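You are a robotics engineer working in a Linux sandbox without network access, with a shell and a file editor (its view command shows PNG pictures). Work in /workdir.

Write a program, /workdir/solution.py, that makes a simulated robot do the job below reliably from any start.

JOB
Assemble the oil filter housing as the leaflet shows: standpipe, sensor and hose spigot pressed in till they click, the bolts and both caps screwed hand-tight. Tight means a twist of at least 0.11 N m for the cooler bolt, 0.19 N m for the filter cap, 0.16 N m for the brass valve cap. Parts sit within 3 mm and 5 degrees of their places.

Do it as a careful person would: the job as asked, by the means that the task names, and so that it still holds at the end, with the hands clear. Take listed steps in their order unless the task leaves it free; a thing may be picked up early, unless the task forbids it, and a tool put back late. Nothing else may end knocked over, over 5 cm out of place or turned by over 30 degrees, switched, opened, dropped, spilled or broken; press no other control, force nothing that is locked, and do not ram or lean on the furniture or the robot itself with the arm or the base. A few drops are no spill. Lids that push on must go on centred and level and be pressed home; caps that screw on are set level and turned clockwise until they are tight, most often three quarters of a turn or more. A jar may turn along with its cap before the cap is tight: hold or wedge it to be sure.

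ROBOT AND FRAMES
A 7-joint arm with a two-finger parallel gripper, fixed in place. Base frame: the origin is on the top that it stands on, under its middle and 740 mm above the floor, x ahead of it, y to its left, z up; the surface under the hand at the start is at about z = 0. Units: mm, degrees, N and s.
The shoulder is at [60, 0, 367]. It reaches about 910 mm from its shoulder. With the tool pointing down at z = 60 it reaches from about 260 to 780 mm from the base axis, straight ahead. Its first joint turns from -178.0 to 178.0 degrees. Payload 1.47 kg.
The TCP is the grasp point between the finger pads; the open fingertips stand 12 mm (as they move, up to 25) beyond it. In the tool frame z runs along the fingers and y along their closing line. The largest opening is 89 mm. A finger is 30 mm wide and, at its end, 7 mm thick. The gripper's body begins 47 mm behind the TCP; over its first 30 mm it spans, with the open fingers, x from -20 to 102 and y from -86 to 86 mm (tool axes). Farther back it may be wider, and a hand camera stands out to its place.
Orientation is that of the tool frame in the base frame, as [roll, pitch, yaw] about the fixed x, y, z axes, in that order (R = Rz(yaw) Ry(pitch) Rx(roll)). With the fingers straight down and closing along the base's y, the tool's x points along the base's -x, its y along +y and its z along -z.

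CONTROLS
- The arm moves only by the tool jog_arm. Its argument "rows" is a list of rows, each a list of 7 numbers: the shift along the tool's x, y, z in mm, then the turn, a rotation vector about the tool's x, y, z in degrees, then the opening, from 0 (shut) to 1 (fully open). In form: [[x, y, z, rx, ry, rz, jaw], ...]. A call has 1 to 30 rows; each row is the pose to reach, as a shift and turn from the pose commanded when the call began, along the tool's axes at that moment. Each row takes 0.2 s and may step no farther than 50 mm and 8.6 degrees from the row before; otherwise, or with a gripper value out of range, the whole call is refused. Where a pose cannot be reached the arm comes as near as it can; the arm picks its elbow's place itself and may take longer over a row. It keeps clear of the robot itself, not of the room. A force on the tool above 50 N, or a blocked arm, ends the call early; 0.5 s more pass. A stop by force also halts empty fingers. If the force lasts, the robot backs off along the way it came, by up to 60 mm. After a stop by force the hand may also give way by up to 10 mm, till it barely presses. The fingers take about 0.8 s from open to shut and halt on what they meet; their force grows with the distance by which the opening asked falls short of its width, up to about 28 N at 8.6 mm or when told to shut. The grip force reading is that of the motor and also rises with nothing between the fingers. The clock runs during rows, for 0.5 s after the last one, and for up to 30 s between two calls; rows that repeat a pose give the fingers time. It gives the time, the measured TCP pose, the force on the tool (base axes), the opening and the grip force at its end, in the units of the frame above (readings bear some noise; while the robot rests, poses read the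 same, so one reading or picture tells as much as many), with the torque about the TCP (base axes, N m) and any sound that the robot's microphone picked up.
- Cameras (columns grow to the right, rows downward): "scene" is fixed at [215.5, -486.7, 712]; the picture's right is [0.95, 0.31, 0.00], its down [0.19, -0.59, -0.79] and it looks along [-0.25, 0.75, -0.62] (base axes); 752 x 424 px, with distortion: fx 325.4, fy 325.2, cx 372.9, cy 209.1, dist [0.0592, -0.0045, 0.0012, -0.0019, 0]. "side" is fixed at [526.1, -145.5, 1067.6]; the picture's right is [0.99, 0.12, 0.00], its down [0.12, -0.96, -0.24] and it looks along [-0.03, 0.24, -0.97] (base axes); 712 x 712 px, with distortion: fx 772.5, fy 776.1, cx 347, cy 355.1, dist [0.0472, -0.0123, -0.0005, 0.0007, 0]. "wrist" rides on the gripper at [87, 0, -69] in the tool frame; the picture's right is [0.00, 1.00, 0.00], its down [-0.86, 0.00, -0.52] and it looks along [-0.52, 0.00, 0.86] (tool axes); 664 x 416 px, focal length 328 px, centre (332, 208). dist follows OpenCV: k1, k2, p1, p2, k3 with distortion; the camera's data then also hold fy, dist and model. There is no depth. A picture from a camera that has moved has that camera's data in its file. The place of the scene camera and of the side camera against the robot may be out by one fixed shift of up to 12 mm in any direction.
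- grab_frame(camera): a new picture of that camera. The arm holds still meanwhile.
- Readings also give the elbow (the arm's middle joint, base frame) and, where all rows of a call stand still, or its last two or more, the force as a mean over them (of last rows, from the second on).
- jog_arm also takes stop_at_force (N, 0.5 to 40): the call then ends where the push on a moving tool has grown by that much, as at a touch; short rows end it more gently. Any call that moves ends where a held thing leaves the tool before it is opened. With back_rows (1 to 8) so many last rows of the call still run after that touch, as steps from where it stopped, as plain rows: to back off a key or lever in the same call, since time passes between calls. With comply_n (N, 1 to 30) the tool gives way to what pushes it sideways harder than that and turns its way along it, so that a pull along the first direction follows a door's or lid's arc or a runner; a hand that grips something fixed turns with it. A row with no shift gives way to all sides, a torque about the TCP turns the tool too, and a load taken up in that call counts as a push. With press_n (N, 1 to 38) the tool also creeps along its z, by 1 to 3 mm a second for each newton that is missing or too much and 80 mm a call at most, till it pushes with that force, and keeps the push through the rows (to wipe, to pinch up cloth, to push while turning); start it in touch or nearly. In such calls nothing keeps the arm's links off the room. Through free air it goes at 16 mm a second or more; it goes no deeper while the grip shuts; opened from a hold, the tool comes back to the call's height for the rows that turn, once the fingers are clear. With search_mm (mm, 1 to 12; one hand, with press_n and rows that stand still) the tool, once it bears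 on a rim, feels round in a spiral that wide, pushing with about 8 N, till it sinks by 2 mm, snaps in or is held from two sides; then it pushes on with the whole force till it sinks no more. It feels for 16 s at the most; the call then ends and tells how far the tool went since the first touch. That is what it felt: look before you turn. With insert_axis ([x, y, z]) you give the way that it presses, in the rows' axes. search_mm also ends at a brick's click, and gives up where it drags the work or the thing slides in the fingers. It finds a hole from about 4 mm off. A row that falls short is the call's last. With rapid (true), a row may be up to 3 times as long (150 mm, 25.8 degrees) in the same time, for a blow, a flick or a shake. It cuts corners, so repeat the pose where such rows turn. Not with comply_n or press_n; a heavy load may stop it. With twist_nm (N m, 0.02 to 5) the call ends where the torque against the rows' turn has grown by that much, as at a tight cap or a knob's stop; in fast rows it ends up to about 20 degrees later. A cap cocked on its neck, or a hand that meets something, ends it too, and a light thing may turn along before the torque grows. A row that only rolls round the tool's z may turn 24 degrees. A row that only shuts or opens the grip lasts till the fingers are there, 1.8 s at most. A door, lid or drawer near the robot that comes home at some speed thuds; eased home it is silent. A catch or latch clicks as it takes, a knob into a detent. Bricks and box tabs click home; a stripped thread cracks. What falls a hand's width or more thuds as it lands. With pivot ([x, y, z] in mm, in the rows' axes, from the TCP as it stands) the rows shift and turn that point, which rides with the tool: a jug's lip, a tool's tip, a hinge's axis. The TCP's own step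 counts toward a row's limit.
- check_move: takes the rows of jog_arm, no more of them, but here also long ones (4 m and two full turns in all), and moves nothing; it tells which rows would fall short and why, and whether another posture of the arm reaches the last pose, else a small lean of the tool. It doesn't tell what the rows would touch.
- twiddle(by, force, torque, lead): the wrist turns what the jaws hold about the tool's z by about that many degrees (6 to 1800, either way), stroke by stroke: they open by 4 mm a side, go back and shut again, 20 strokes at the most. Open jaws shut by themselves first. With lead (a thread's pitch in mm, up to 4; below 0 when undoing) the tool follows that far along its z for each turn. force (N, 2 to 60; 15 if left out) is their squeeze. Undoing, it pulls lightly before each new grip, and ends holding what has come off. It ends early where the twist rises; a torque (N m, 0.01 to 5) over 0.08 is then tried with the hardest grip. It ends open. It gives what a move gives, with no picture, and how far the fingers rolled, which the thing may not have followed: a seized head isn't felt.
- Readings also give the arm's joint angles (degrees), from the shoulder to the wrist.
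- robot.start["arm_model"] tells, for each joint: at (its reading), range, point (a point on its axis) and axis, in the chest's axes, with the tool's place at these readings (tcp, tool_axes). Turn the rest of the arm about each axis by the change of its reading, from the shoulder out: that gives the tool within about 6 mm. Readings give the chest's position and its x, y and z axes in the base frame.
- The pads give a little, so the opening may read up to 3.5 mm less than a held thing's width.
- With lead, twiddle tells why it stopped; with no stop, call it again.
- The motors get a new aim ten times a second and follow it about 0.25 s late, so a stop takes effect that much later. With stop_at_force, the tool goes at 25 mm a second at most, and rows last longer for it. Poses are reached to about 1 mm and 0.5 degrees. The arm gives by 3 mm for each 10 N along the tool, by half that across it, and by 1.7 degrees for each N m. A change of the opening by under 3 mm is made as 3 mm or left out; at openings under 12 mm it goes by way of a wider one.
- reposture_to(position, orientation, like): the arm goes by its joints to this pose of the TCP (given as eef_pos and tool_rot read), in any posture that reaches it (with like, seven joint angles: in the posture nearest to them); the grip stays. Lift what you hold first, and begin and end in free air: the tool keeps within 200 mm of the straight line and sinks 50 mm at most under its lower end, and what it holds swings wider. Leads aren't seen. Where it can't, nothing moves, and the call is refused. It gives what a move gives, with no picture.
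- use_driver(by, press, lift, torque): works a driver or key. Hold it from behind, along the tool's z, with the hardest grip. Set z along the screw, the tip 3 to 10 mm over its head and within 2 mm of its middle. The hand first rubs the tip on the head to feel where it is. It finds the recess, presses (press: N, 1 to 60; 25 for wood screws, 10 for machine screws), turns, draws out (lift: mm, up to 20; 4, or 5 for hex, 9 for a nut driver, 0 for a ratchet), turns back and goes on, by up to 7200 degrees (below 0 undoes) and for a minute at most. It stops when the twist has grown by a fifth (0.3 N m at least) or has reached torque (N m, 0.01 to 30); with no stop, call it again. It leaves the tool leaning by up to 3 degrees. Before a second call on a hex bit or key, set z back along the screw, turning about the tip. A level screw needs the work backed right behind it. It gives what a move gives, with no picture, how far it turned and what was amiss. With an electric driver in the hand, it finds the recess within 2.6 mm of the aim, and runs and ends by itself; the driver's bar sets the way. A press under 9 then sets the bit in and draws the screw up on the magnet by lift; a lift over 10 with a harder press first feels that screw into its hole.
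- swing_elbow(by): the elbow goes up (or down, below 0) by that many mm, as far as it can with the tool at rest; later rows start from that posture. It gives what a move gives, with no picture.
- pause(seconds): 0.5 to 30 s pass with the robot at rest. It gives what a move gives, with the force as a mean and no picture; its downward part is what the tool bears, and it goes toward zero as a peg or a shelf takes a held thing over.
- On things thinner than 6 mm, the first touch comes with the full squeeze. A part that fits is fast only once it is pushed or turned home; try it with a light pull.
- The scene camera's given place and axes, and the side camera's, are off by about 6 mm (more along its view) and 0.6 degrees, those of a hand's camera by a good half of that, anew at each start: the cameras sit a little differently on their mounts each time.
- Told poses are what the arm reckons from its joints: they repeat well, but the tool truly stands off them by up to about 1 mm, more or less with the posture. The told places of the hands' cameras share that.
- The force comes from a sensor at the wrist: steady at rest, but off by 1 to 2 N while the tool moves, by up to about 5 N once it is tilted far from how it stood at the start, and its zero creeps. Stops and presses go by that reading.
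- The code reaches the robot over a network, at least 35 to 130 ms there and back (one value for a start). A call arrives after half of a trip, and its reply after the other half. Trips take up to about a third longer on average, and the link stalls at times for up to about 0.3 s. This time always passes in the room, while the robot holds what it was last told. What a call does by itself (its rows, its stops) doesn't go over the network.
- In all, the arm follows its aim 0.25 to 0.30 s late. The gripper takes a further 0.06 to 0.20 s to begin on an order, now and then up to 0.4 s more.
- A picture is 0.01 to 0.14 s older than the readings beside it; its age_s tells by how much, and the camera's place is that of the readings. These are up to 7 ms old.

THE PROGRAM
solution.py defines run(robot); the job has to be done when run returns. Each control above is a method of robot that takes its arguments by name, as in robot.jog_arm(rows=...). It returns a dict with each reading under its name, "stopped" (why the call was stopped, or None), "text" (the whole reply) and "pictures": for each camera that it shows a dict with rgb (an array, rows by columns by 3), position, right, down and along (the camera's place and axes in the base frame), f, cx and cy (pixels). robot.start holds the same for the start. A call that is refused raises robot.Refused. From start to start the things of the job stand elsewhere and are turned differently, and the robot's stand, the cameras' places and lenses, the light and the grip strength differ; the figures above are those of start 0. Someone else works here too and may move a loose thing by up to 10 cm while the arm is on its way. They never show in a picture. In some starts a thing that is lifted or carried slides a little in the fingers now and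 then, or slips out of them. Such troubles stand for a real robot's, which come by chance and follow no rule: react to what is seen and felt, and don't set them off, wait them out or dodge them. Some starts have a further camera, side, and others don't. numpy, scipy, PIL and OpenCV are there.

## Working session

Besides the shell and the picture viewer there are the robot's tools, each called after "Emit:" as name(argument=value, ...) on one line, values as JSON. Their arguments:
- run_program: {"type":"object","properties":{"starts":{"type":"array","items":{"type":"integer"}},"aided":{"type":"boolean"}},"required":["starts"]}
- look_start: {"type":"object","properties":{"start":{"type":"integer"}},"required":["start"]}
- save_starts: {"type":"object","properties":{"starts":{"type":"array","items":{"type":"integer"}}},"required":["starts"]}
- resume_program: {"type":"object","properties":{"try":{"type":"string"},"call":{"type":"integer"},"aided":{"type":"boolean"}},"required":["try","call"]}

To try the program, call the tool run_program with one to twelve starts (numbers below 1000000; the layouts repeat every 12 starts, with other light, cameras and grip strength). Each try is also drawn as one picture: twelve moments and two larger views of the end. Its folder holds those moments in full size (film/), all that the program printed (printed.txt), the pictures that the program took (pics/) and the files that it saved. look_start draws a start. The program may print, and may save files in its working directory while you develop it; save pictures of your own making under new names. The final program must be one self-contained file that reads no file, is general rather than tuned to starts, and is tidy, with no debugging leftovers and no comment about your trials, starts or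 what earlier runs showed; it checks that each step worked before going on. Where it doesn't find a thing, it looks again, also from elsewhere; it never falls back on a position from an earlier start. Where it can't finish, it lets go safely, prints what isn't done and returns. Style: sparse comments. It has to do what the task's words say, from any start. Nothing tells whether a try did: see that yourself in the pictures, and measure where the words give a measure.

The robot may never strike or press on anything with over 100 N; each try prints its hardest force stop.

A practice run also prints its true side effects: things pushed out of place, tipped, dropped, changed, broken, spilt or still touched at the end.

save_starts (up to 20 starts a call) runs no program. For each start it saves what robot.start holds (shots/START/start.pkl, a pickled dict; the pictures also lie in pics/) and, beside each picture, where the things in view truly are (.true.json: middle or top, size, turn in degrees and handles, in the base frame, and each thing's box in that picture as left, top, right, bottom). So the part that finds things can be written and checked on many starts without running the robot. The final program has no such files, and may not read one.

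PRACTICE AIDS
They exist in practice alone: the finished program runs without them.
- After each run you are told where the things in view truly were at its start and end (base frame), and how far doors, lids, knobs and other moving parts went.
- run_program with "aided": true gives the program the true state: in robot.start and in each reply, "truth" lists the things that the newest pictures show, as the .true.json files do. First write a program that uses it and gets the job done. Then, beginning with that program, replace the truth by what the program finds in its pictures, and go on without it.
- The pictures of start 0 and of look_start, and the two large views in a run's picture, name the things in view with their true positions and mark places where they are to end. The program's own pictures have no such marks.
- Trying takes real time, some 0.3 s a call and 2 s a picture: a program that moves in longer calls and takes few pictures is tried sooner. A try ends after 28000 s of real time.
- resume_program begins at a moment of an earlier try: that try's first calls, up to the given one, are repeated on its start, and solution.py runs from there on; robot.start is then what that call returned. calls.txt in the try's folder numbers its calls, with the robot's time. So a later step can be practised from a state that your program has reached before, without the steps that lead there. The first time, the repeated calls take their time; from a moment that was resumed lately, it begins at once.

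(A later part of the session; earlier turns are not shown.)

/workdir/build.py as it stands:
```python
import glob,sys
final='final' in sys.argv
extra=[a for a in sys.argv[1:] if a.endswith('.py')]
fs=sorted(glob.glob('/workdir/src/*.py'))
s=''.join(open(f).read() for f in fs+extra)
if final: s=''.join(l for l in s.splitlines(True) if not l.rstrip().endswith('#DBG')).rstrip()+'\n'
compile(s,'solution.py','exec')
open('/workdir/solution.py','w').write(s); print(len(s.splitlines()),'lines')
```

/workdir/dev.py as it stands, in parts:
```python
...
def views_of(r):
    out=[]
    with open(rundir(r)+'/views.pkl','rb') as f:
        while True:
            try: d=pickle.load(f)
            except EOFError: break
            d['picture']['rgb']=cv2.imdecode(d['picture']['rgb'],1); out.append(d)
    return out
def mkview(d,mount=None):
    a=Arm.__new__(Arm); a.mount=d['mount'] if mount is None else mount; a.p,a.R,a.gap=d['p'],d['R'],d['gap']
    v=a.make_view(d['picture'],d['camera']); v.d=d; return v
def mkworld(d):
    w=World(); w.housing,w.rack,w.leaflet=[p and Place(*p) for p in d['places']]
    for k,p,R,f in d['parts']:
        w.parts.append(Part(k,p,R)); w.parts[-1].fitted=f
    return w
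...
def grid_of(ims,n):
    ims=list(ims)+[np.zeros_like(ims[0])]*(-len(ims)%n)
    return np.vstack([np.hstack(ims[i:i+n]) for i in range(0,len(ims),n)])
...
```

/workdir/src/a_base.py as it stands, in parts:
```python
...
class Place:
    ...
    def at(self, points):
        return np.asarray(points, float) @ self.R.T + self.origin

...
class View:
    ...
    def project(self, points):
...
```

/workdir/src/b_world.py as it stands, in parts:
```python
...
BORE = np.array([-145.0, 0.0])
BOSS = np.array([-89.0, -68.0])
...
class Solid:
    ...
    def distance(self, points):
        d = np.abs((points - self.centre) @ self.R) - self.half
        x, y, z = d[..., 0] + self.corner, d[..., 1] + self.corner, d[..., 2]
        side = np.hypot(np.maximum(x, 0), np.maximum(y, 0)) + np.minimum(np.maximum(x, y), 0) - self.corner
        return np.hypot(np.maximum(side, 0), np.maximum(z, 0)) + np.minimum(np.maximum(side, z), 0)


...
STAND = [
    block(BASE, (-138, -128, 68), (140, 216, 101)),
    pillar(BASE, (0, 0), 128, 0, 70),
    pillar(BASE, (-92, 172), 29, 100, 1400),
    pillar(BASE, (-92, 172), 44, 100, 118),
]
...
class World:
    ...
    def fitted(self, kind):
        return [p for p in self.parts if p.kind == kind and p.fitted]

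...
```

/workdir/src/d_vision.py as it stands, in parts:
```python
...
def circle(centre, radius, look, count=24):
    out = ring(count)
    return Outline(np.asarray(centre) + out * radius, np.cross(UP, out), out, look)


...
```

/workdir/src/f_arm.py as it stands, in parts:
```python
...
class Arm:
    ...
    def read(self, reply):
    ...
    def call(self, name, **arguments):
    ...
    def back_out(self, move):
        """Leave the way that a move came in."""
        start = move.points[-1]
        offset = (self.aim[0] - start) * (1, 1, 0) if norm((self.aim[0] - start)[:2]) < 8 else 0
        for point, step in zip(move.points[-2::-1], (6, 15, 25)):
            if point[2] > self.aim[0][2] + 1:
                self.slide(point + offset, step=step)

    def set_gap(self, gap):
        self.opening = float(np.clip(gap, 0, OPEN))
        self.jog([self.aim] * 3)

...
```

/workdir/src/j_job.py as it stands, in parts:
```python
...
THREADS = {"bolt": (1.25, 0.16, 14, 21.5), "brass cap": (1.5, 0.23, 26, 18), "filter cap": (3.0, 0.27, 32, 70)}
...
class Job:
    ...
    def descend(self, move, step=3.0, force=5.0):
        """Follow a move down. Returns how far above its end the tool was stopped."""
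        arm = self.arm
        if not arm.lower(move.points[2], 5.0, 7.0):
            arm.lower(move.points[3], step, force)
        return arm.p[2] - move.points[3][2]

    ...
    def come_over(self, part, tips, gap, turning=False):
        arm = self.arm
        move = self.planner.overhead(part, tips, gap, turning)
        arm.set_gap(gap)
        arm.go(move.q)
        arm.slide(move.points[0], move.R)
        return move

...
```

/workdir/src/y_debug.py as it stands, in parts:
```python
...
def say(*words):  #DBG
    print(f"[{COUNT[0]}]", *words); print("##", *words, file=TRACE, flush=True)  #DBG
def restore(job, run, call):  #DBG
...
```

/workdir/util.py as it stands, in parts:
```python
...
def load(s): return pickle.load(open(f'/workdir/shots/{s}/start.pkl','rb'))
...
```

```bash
            raise Failed(f"the {arm.load.kind} could not be put down")

    def leave(self):
        """Take the hand well clear."""
        arm = self.arm
        if arm.load is not None:
            arm.lower(arm.p * (1, 1, 0), 5.0)
            arm.load = None
        arm.set_gap(max(arm.gap + 20, 50))
        arm.slide(arm.aim[0] + UP * np.clip(260 - arm.p[2], 1, 120), stop_at_force=10)


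def run(robot):
    job = Job(robot)
    try:
        resume(job)  #DBG
        job.assemble()
        print("The oil filter housing is assembled.")
    except Failed as trouble:
        left = [kind for kind in ORDER if len(job.world.fitted(kind)) < NEEDED[kind]]
        print(f"Stopped: {trouble}. Not done: {', '.join(left)}.")
    try:
        job.leave()
        say("END cpu", round(time.process_time()), "t", job.arm.reply["t"], "pictures", len(KEPT))  #DBG
    except Failed as trouble:
        print(f"The hand could not be taken clear: {trouble}.")
'''
s=s.replace('''

def seats_of''','''ORDER = ("orange seal", "green seal", "cooler", "bolt", "sensor", "spigot", "standpipe", "piston", "spring", "brass cap",
         "filter", "filter cap")
SOFT = ("orange seal", "green seal", "spring")

# How far above its rest a part may be stopped and still be in its seat.
SLACK = {"orange seal": 6, "green seal": 6, "cooler": 3.5, "bolt": 4, "sensor": 5, "spigot": 5, "standpipe": 4, "piston": 5.5,
         "spring": 4, "brass cap": 6, "filter": 6, "filter cap": 5}

# Pressed parts: the most force, whether they click, and how far the fingertips sink into them.
PRESSES = {"orange seal": (26, False, 4), "green seal": (26, False, 4), "sensor": (45, True, 0), "spigot": (45, True, 0),
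           "standpipe": (45, True, 0), "piston": (16, False, 0), "filter": (8, False, 0)}

# Screwed parts: pitch, torque, and the width and height on the part at which the fingertips hold it.
THREADS = {"bolt": (1.25, 0.16, 14, 21.5), "brass cap": (1.5, 0.23, 26, 18), "filter cap": (3.0, 0.27, 32, 70)}


def seats_of''')
s=s.replace("        self.scout.take_stock(self.scout.find_station())\n","        if self.world.housing is None:\n            self.scout.take_stock(self.scout.find_station())\n")
open('/workdir/src/j_job.py','w').write(s)
EOF
cat >> src/y_debug.py <<'EOF'
def resume(job):  #DBG
    import os  #DBG
    if os.path.exists("/workdir/resume.txt") and job.arm.reply["t"] > 5:  #DBG
        run, call = open("/workdir/resume.txt").read().split(); restore(job, run, int(call))  #DBG
def check_hold(job, seat):  #DBG
    arm, held = job.arm, job.arm.load; view = arm.view()  #DBG
    def pose_of(x):  #DBG
        R = arm.R @ turn(EY * x[3]) @ held.R  #DBG
        return arm.p + arm.R @ (held.middle + x[:3]) - R[:, 2] * held.length / 2, R  #DBG
    x = fit_outline([view], outline_of(held.kind), pose_of, (1.5, 0.4, 1.5, 4), (4, 2.5, 1.5, 1.2))  #DBG
    arm.jog([arm.aim])  #DBG
    say("in hand", x.round(1), np.round(rating(view, held.moved(*pose_of(x * 0)), []), 2), np.round(rating(view, held.moved(*pose_of(x)), []), 2), off_truth(arm, held.moved(*pose_of(x * 0))))  #DBG
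EOF
cat >> dev.py <<'EOF'
def off_truth(*a): return ''
EOF
cat > t_seq.py <<'EOF'
exec(open('/workdir/t_plan.py').read().split("if __name__")[0])
def one(L):
    w=mkworld(W[L]); job=Job.__new__(Job); job.world=w; job.arm=FakeArm; pl=job.planner=Planner(FakeArm,w); out=[]; T=time.process_time()
    class S:
        ghosts=[]
        def locate(k): return w.loose(k)
        def lose(p): w.parts.remove(p)
    job.scout=S
    globals()['say']=lambda *a:None
    def take(part,move):
        w.parts.remove(part); job.taken=(part,move); out.append(f'{part.kind[:3]+part.kind[-2:]}:{move.cost:.0f}'); return move.grip
    def insert(grip,seat):
        assert pl.place(grip,seat); p=seat.part.moved(seat.part.pos,seat.part.R); w.parts.append(p); return p
    def fasten(p):
        k=p.kind
        try:
            if k in THREADS: m=pl.overhead(p,p.pos[2]+THREADS[k][3],THREADS[k][2]+12,True); out[-1]+=f'(s{m.cost:.0f},j{m.q[6]:.0f})'
            elif k in PRESSES: m=pl.overhead(p,HEIGHTS[k][1]+p.length-3,0.); out[-1]+=f'(p{m.cost:.0f})'
        except Failed: out[-1]+='(NO OVERHEAD)'
        p.fitted=True; p.pos[2]=HEIGHTS[k][1]
    def put_down(seats):
        m=pl.lay_down(*job.taken,seats); h=m.grip.held; p=h.moved(m.points[-1]+m.R@h.pos,m.R@h.R)
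        w.parts.append(resting(p.kind,p.middle,p.length/2,frame(heading(yaw_of(p.axis),LYING[p.kind]),UP),0)); out[-1]+='>'
    def drag(p,m,shift):
        q=resting(p.kind,p.middle+shift,p.length/2,p.R,w.floor(p.middle+shift)); p.pos=q.pos; out.append(f'DRAG {p.kind} {w.housing.R.T@shift} tilt {angle(m.R[:,2],-UP):.0f}')
    job.take,job.insert,job.fasten,job.put_down,job.drag=take,insert,fasten,put_down,drag
    for kind in ORDER:
        for i in range(14):
            if not job.open_seats(kind): break
            try: job.advance(kind)
            except Failed as e: out.append(f'FAIL {kind} {e}'); break
    return f'{L} ({time.process_time()-T:.0f}s) '+' '.join(out)
if __name__=='__main__':
    from multiprocessing import Pool
    for l in Pool(2).imap(one,[int(a) for a in sys.argv[1:]] or range(12)): print(l,flush=True)
EOF
python3 build.py && time python3 t_seq.py
```

```text
2483 lines
0 (15s) oraal:4(p1) oraal:4(p1) greal:3(p1) greal:4(p1) cooer:0 bollt:3 bollt:3(s1,j3) bollt:4(s1,j-4) bollt:5(s1,j-4) bollt:3> bollt:3(s1,j3) senor:2> senor:5(p0) DRAG spigot [-20.35  45.67   0.  ] tilt 35 spiot:4> spiot:3(p0) stape:5(p1) pison:3(p1) sprng:4 braap:1(s1,j6) filer:1(NO OVERHEAD) filap:1(s1,j6)
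1 (14s) oraal:4(p1) oraal:4(p1) greal:3(p1) greal:3(p1) cooer:3 bollt:3 bollt:3(s2,j6) bollt:2> bollt:7(s2,j9) bollt:6(s2,j5) bollt:5(s2,j-2) senor:6(p1) spiot:3> spiot:3(p1) stape:4(p1) pison:3(p1) sprng:3 braap:1(s1,j4) filer:1(NO OVERHEAD) filap:1(s1,j3)
2 (14s) oraal:4(p1) oraal:4(p1) greal:3(p1) greal:4(p1) cooer:3 bollt:3 bollt:3(s1,j-6) bollt:6(s1,j-3) bollt:6(s1,j-0) bollt:2> bollt:3(s1,j3) senor:5(p0) spiot:3> spiot:3(p0) stape:4> stape:4(p1) pison:3(p0) sprng:3 braap:1(s1,j3) filer:2(NO OVERHEAD) filap:3(s1,j-3)
3 (14s) oraal:4(p1) oraal:4(p1) greal:3(p1) greal:3(p1) cooer:1 bollt:3 bollt:3(s1,j6) bollt:5(s1,j-3) bollt:5(s1,j-0) bollt:5> bollt:4(s1,j2) senor:3> senor:5(p1) spiot:7(p1) stape:5(p1) pison:3(p1) sprng:2 braap:1(s1,j-5) filer:1(NO OVERHEAD) filap:3(s1,j1)
4 (18s) oraal:4(p1) oraal:4(p1) greal:3(p1) greal:3(p1) cooer:0 bollt:5 bollt:3(s1,j-5) bollt:3> bollt:5(s1,j-0) bollt:6> bollt:5(s1,j2) DRAG bolt [28.43  9.57  0.  ] tilt 0 DRAG bolt [-22.5   19.84   0.  ] tilt 0 bollt:7(s1,j-4) senor:3> senor:5(p0) spiot:2> spiot:4(p0) stape:4(p1) pison:3(p1) sprng:3 braap:1(s1,j-2) filer:1(NO OVERHEAD) filap:2(s1,j-4)
5 (12s) oraal:4(p1) oraal:4(p1) greal:3(p1) greal:3(p1) cooer:1 bollt:4 bollt:3(s1,j-5) bollt:5(s1,j4) bollt:6(s1,j-1) bollt:3> bollt:4(s1,j3) senor:2> senor:5(p1) spiot:4(p0) stape:5(p1) pison:3(p1) sprng:2 braap:1(s1,j-1) filer:1(NO OVERHEAD) filap:1(s1,j-1)
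6 (13s) oraal:4(p1) oraal:4(p1) greal:3(p1) greal:3(p1) cooer:3 bollt:5 bollt:3(s1,j-3) bollt:5(s1,j6) bollt:5(s1,j-1) bollt:3> bollt:5(s2,j5) senor:2> senor:6(p1) spiot:4(p1) stape:5(p2) pison:4(p2) sprng:3 braap:1(s2,j2) filer:1(NO OVERHEAD) filap:1(s2,j3)
7 (15s) oraal:4(p1) oraal:4(p1) greal:3(p1) greal:3(p1) cooer:1 bollt:4 bollt:3(s1,j-8) bollt:7(s1,j-1) bollt:3> bollt:5(s1,j-1) bollt:4> bollt:4(s1,j4) senor:2> senor:5(p1) spiot:4(p0) stape:3> stape:4(p2) pison:3(p1) sprng:3 braap:1(s1,j-3) filer:1(NO OVERHEAD) filap:1(s1,j-3)
8 (17s) oraal:4(p1) oraal:4(p1) greal:3(p1) greal:3(p1) cooer:1 bollt:6 bollt:3(s2,j-3) bollt:6(s2,j-12) bollt:3> bollt:5(s2,j1) bollt:3> bollt:5(s1,j-5) senor:6(p1) spiot:3> spiot:4(p1) stape:2> stape:4(p3) pison:4(p2) sprng:3 braap:1(s2,j-13) filer:2(NO OVERHEAD) filap:3(s5,j41)
9 (20s) oraal:4(p1) oraal:4(p1) greal:3(p1) greal:3(p1) cooer:2 bollt:5 bollt:3(s1,j3) bollt:6(s1,j-2) bollt:4> bollt:5(s1,j3) bollt:5> bollt:5(s1,j-4) senor:4> senor:5(p0) spiot:3> spiot:3(p0) stape:4> stape:4(p2) pison:3(p1) sprng:3 braap:0(s1,j-6) filer:1(NO OVERHEAD) filap:1> filap:1(s1,j-7)
10 (13s) oraal:4(p1) oraal:4(p1) greal:3(p1) greal:3(p1) cooer:0 bollt:5 bollt:3(s1,j-9) bollt:7(s2,j3) bollt:3> bollt:5(s1,j-7) bollt:4> bollt:5(s1,j-1) senor:6(p1) spiot:3> spiot:4(p1) stape:7(p1) pison:4(p2) sprng:4 braap:1(NO OVERHEAD) filer:1(NO OVERHEAD) filap:3(s1,j-1)
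11 (18s) oraal:4(p1) oraal:4(p1) greal:3(p1) greal:4(p1) cooer:1 bollt:3> bollt:4 bollt:3(s1,j4) bollt:5> bollt:5(s1,j-0) bollt:5> bollt:4(s1,j6) DRAG bolt [-74.25  10.55   0.  ] tilt 0 bollt:3> bollt:4(s1,j-1) senor:2> senor:5(p0) spiot:4(p0) stape:5(p0) pison:3(p0) sprng:3 braap:1(s1,j-4) filer:1(NO OVERHEAD) filap:1(s1,j-21)
real	1m39.879s
user	3m2.823s
sys	0m0.602s
```

```bash
cd /workdir && export OMP_NUM_THREADS=1 && cat > /tmp/a.py <<'EOF'
exec(open('/workdir/t_det.py').read().split("if __name__")[0])
W=pickle.load(open('v/worlds.pkl','rb')); ims=[]
for L in (10,8):
    w=mkworld(W[L]); D=views_of(glob.glob(f'runs/012_start{24+L}')[0]); V=[mkview(d,D[-1]['mount']) for d in D]
    b=w.housing.at((*BOSS,80)); print(L,'boss',b,'dist',STAND[0].distance(b),'cup',w.housing.at((*BORE,80)),STAND[0].distance(w.housing.at((*BORE,80))))
    cs=np.array([(140,216),(140,-128),(-138,-128),(-138,216),(140,216)])
    P=np.vstack([np.linspace((*a,z),(*c,z),100) for a,c in zip(cs,cs[1:]) for z in (101,68)])
    for v in V[2:5]:
        im=gam(v.rgb[:,:,::-1].copy(),.6)
        for u in v.project(P): cv2.circle(im,(int(u[0]),int(u[1])),0,(0,255,0),-1)
        ims.append(im)
cv2.imwrite('/tmp/s.png',grid_of([ims[i] for i in (0,3,1,4,2,5)],2))
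EOF
python3 /tmp/a.py
```

```text
10 boss [167.07 217.08  80.  ] dist 27.091194107143576 cup [111.27 285.24  80.  ] 69.24040459799045
8 boss [ 34.47 271.01  80.  ] dist 55.0072134934241 cup [-53.23 279.37  80.  ] 63.36534012090385
```

View /tmp/s.png

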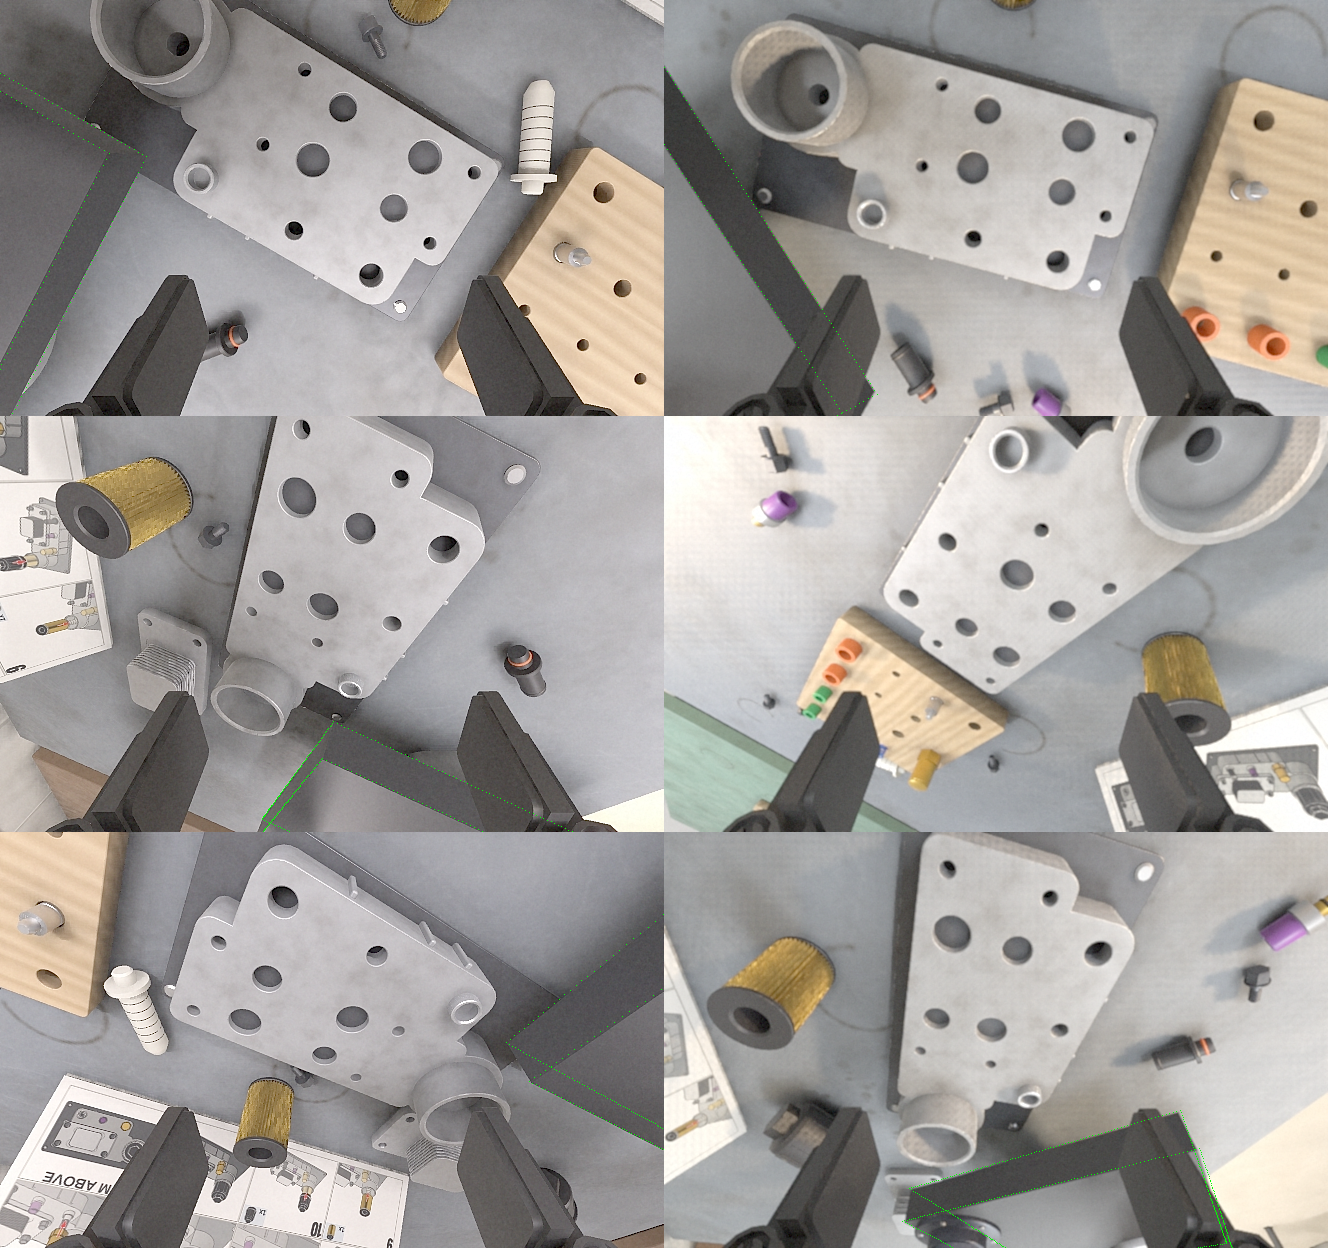

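```bash
cd /workdir && cat > x_e1.py <<'EOF'
def run(robot):
    job=Job(robot); world=job.world; restore(job,'022',632); arm=job.arm
    p=world.fitted('filter cap')[0]; p.pos[2]=73
    m=job.come_over(p,143,44,True); job.descend(m); arm.set_gap(0); say(arm.q[6],arm.gap)
    def tw(**k):
        r=arm.call('twiddle',force=15,**k); say(k,'j7',arm.q[6],'z',arm.p[2],arm.gap,r.get('fingers rolled'),r.get('strokes'),(r['stopped'] or '')[:50],[l for l in r['text'].split('\n') if 'heard' in l],r['t'])
        return r
    for by in (40,60,90,120,200,1080): tw(by=by,torque=.27,lead=3)
    for t in (.35,.45,.6,.8,1.0,1.3): tw(by=60,torque=t,lead=3)
    arm.aim=(arm.p,arm.R); arm.set_gap(50); arm.back_out(m)
    for kind,z in (('brass cap',44),('bolt',36)):
        p=world.fitted(kind)[0]; p.pos[2]=z; pitch,tq,w,h=THREADS[kind]
        m=job.come_over(p,z+h,w+12,True); job.descend(m); arm.set_gap(0)
        for t in (tq,tq*1.3,tq*1.7,tq*2.2,tq*3,tq*4): tw(by=60,torque=round(t,2),lead=pitch)
        arm.aim=(arm.p,arm.R); arm.set_gap(w+12); arm.back_out(m)
EOF
python3 build.py x_e1.py
```

```text
2498 lines
```

Emit:
resume_program(try="022_start17", call=632, aided=true)

```text
start 17: the program crashed; ended at 1263 s after 24 calls; force stops 0; side effects: none; picture: runs/024_start17/film.png
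truly, at the start (base frame, mm): large orange seal middle [517.0, 197.0, 33.0], turned 0.0 degrees; small green seal middle [625.0, 197.0, 33.0], turned 0.0 degrees; small green seal middle [679.0, 197.0, 33.0], turned 0.0 degrees; large orange seal middle [571.0, 197.0, 33.0], turned 0.0 degrees; new oil cooler middle [-43.0, 356.0, 24.0], turned 145.0 degrees; oil filter middle [361.0, 421.0, 36.0], turned -143.0 degrees; valve piston middle [517.0, 301.0, 35.0], turned 0.0 degrees; valve spring middle [679.0, 301.0, 31.0], turned 0.0 degrees; cooler bolt middle [512.0, 134.0, 7.0], turned 81.0 degrees; cooler bolt middle [291.0, 129.0, 9.0], turned 172.0 degrees; cooler bolt middle [473.0, 415.0, 9.0], turned 97.0 degrees; cooler bolt middle [551.0, 426.0, 9.0], turned -143.0 degrees; white standpipe middle [498.0, 88.0, 13.0], turned -171.0 degrees; filter cap middle [223.0, 378.0, 31.0], turned 144.0 degrees; brass valve cap middle [625.0, 353.0, 48.0], turned 0.0 degrees; oil pressure sensor middle [716.0, 148.0, 11.0], turned 83.0 degrees
truly, at the end (base frame, mm): small green seal middle [626.0, 198.0, 33.0], turned 0.0 degrees; new oil cooler middle [355.0, 285.0, 68.0], turned 180.0 degrees; cooler bolt middle [421.0, 313.0, 51.0], turned -105.0 degrees; cooler bolt middle [291.0, 129.0, 9.0], turned 172.0 degrees; cooler bolt middle [473.0, 415.0, 9.0], turned 97.0 degrees; cooler bolt middle [551.0, 426.0, 9.0], turned -143.0 degrees; filter cap middle [210.0, 285.0, 104.0], turned -7.0 degrees; brass valve cap middle [266.0, 217.0, 66.0], turned 127.0 degrees; oil pressure sensor middle [716.0, 148.0, 11.0], turned 83.0 degrees; hose spigot middle [398.0, 217.0, 56.0], turned -36.0 degrees; oil housing leaflet middle [208.0, 605.0, 133.0], turned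 1.0 degrees; housing parts holder middle [598.0, 275.0, 13.0], turned 0.0 degrees
[640] -0.2 36.4
[641] {'by': 40, 'torque': 0.27, 'lead': 3} j7 38.4 z 166.4 54.5 40.0 1  [] 1079.9
[642] {'by': 60, 'torque': 0.27, 'lead': 3} j7 94.9 z 166.1 54.5 60.0 1  [] 1086.4
[643] {'by': 90, 'torque': 0.27, 'lead': 3} j7 123.3 z 165.2 54.5 90.0 2  [] 1100.6
[644] {'by': 120, 'torque': 0.27, 'lead': 3} j7 122.7 z 164.1 54.5 120.0 2  [] 1115.9
[645] {'by': 200, 'torque': 0.27, 'lead': 3} j7 141.3 z 162.4 54.5 200.0 2  [] 1133.2
[646] {'by': 1080, 'torque': 0.27, 'lead': 3} j7 106.9 z 158.4 54.5 520.0 5 the twist at the wrist rose to the torque asked fo [] 1181.7
[647] {'by': 60, 'torque': 0.35, 'lead': 3} j7 114.6 z 158.2 54.8 1.0 2 the twist at the wrist rose to the torque asked fo [] 1193.8
[648] {'by': 60, 'torque': 0.45, 'lead': 3} j7 121.5 z 158.2 54.8 1.0 2 the twist at the wrist rose to the torque asked fo [] 1206.0
[649] {'by': 60, 'torque': 0.6, 'lead': 3} j7 147.6 z 158.4 54.5 21.0 2 the twist at the wrist rose to the torque asked fo [] 1219.9
[650] {'by': 60, 'torque': 0.8, 'lead': 3} j7 148.1 z 158.4 48.4 0.0 2 the twist at the wrist rose to the torque asked fo [] 1231.9
[651] {'by': 60, 'torque': 1.0, 'lead': 3} j7 151.2 z 158.2 48.4 0.0 2 the twist at the wrist rose to the torque asked fo [] 1244.0
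[652] {'by': 60, 'torque': 1.3, 'lead': 3} j7 165.1 z 157.9 50.0 60.0 1  [] 1257.8
Traceback (most recent call last):
  File "solution.py", line 2496, in run
    m=job.come_over(p,z+h,w+12,True); job.descend(m); arm.set_gap(0)
  File "solution.py", line 2330, in come_over
    move = self.planner.overhead(part, tips, gap, turning)
  File "solution.py", line 1943, in overhead
    raise Failed(f"the hand cannot get over the {part.kind}")
<run_path>.Failed: the hand cannot get over the brass cap
```

```bash
cd /workdir && ls && wc -l src/*.py
```

```text
build.py
carve.py
dev.py
head.py
kin0.py
meas.py
pics
runs
shots
show.py
solution.py
src
src_bak1
start0
t_bolts.py
t_det.py
t_feat.py
t_fetch.py
t_ik.py
t_map.py
t_plan.py
t_prof.py
t_seq.py
t_station.py
t_why.py
t_worlds.py
util.py
v
x_e1.py
x_find.py
x_lab.py
x_noise.py
x_survey.py
x_try.py
   158 src/a_base.py
   244 src/b_world.py
   309 src/c_motion.py
   301 src/d_vision.py
   241 src/e_parts.py
   178 src/f_arm.py
   279 src/g_find.py
   377 src/h_plan.py
   342 src/j_job.py
    54 src/y_debug.py
  2483 total
```

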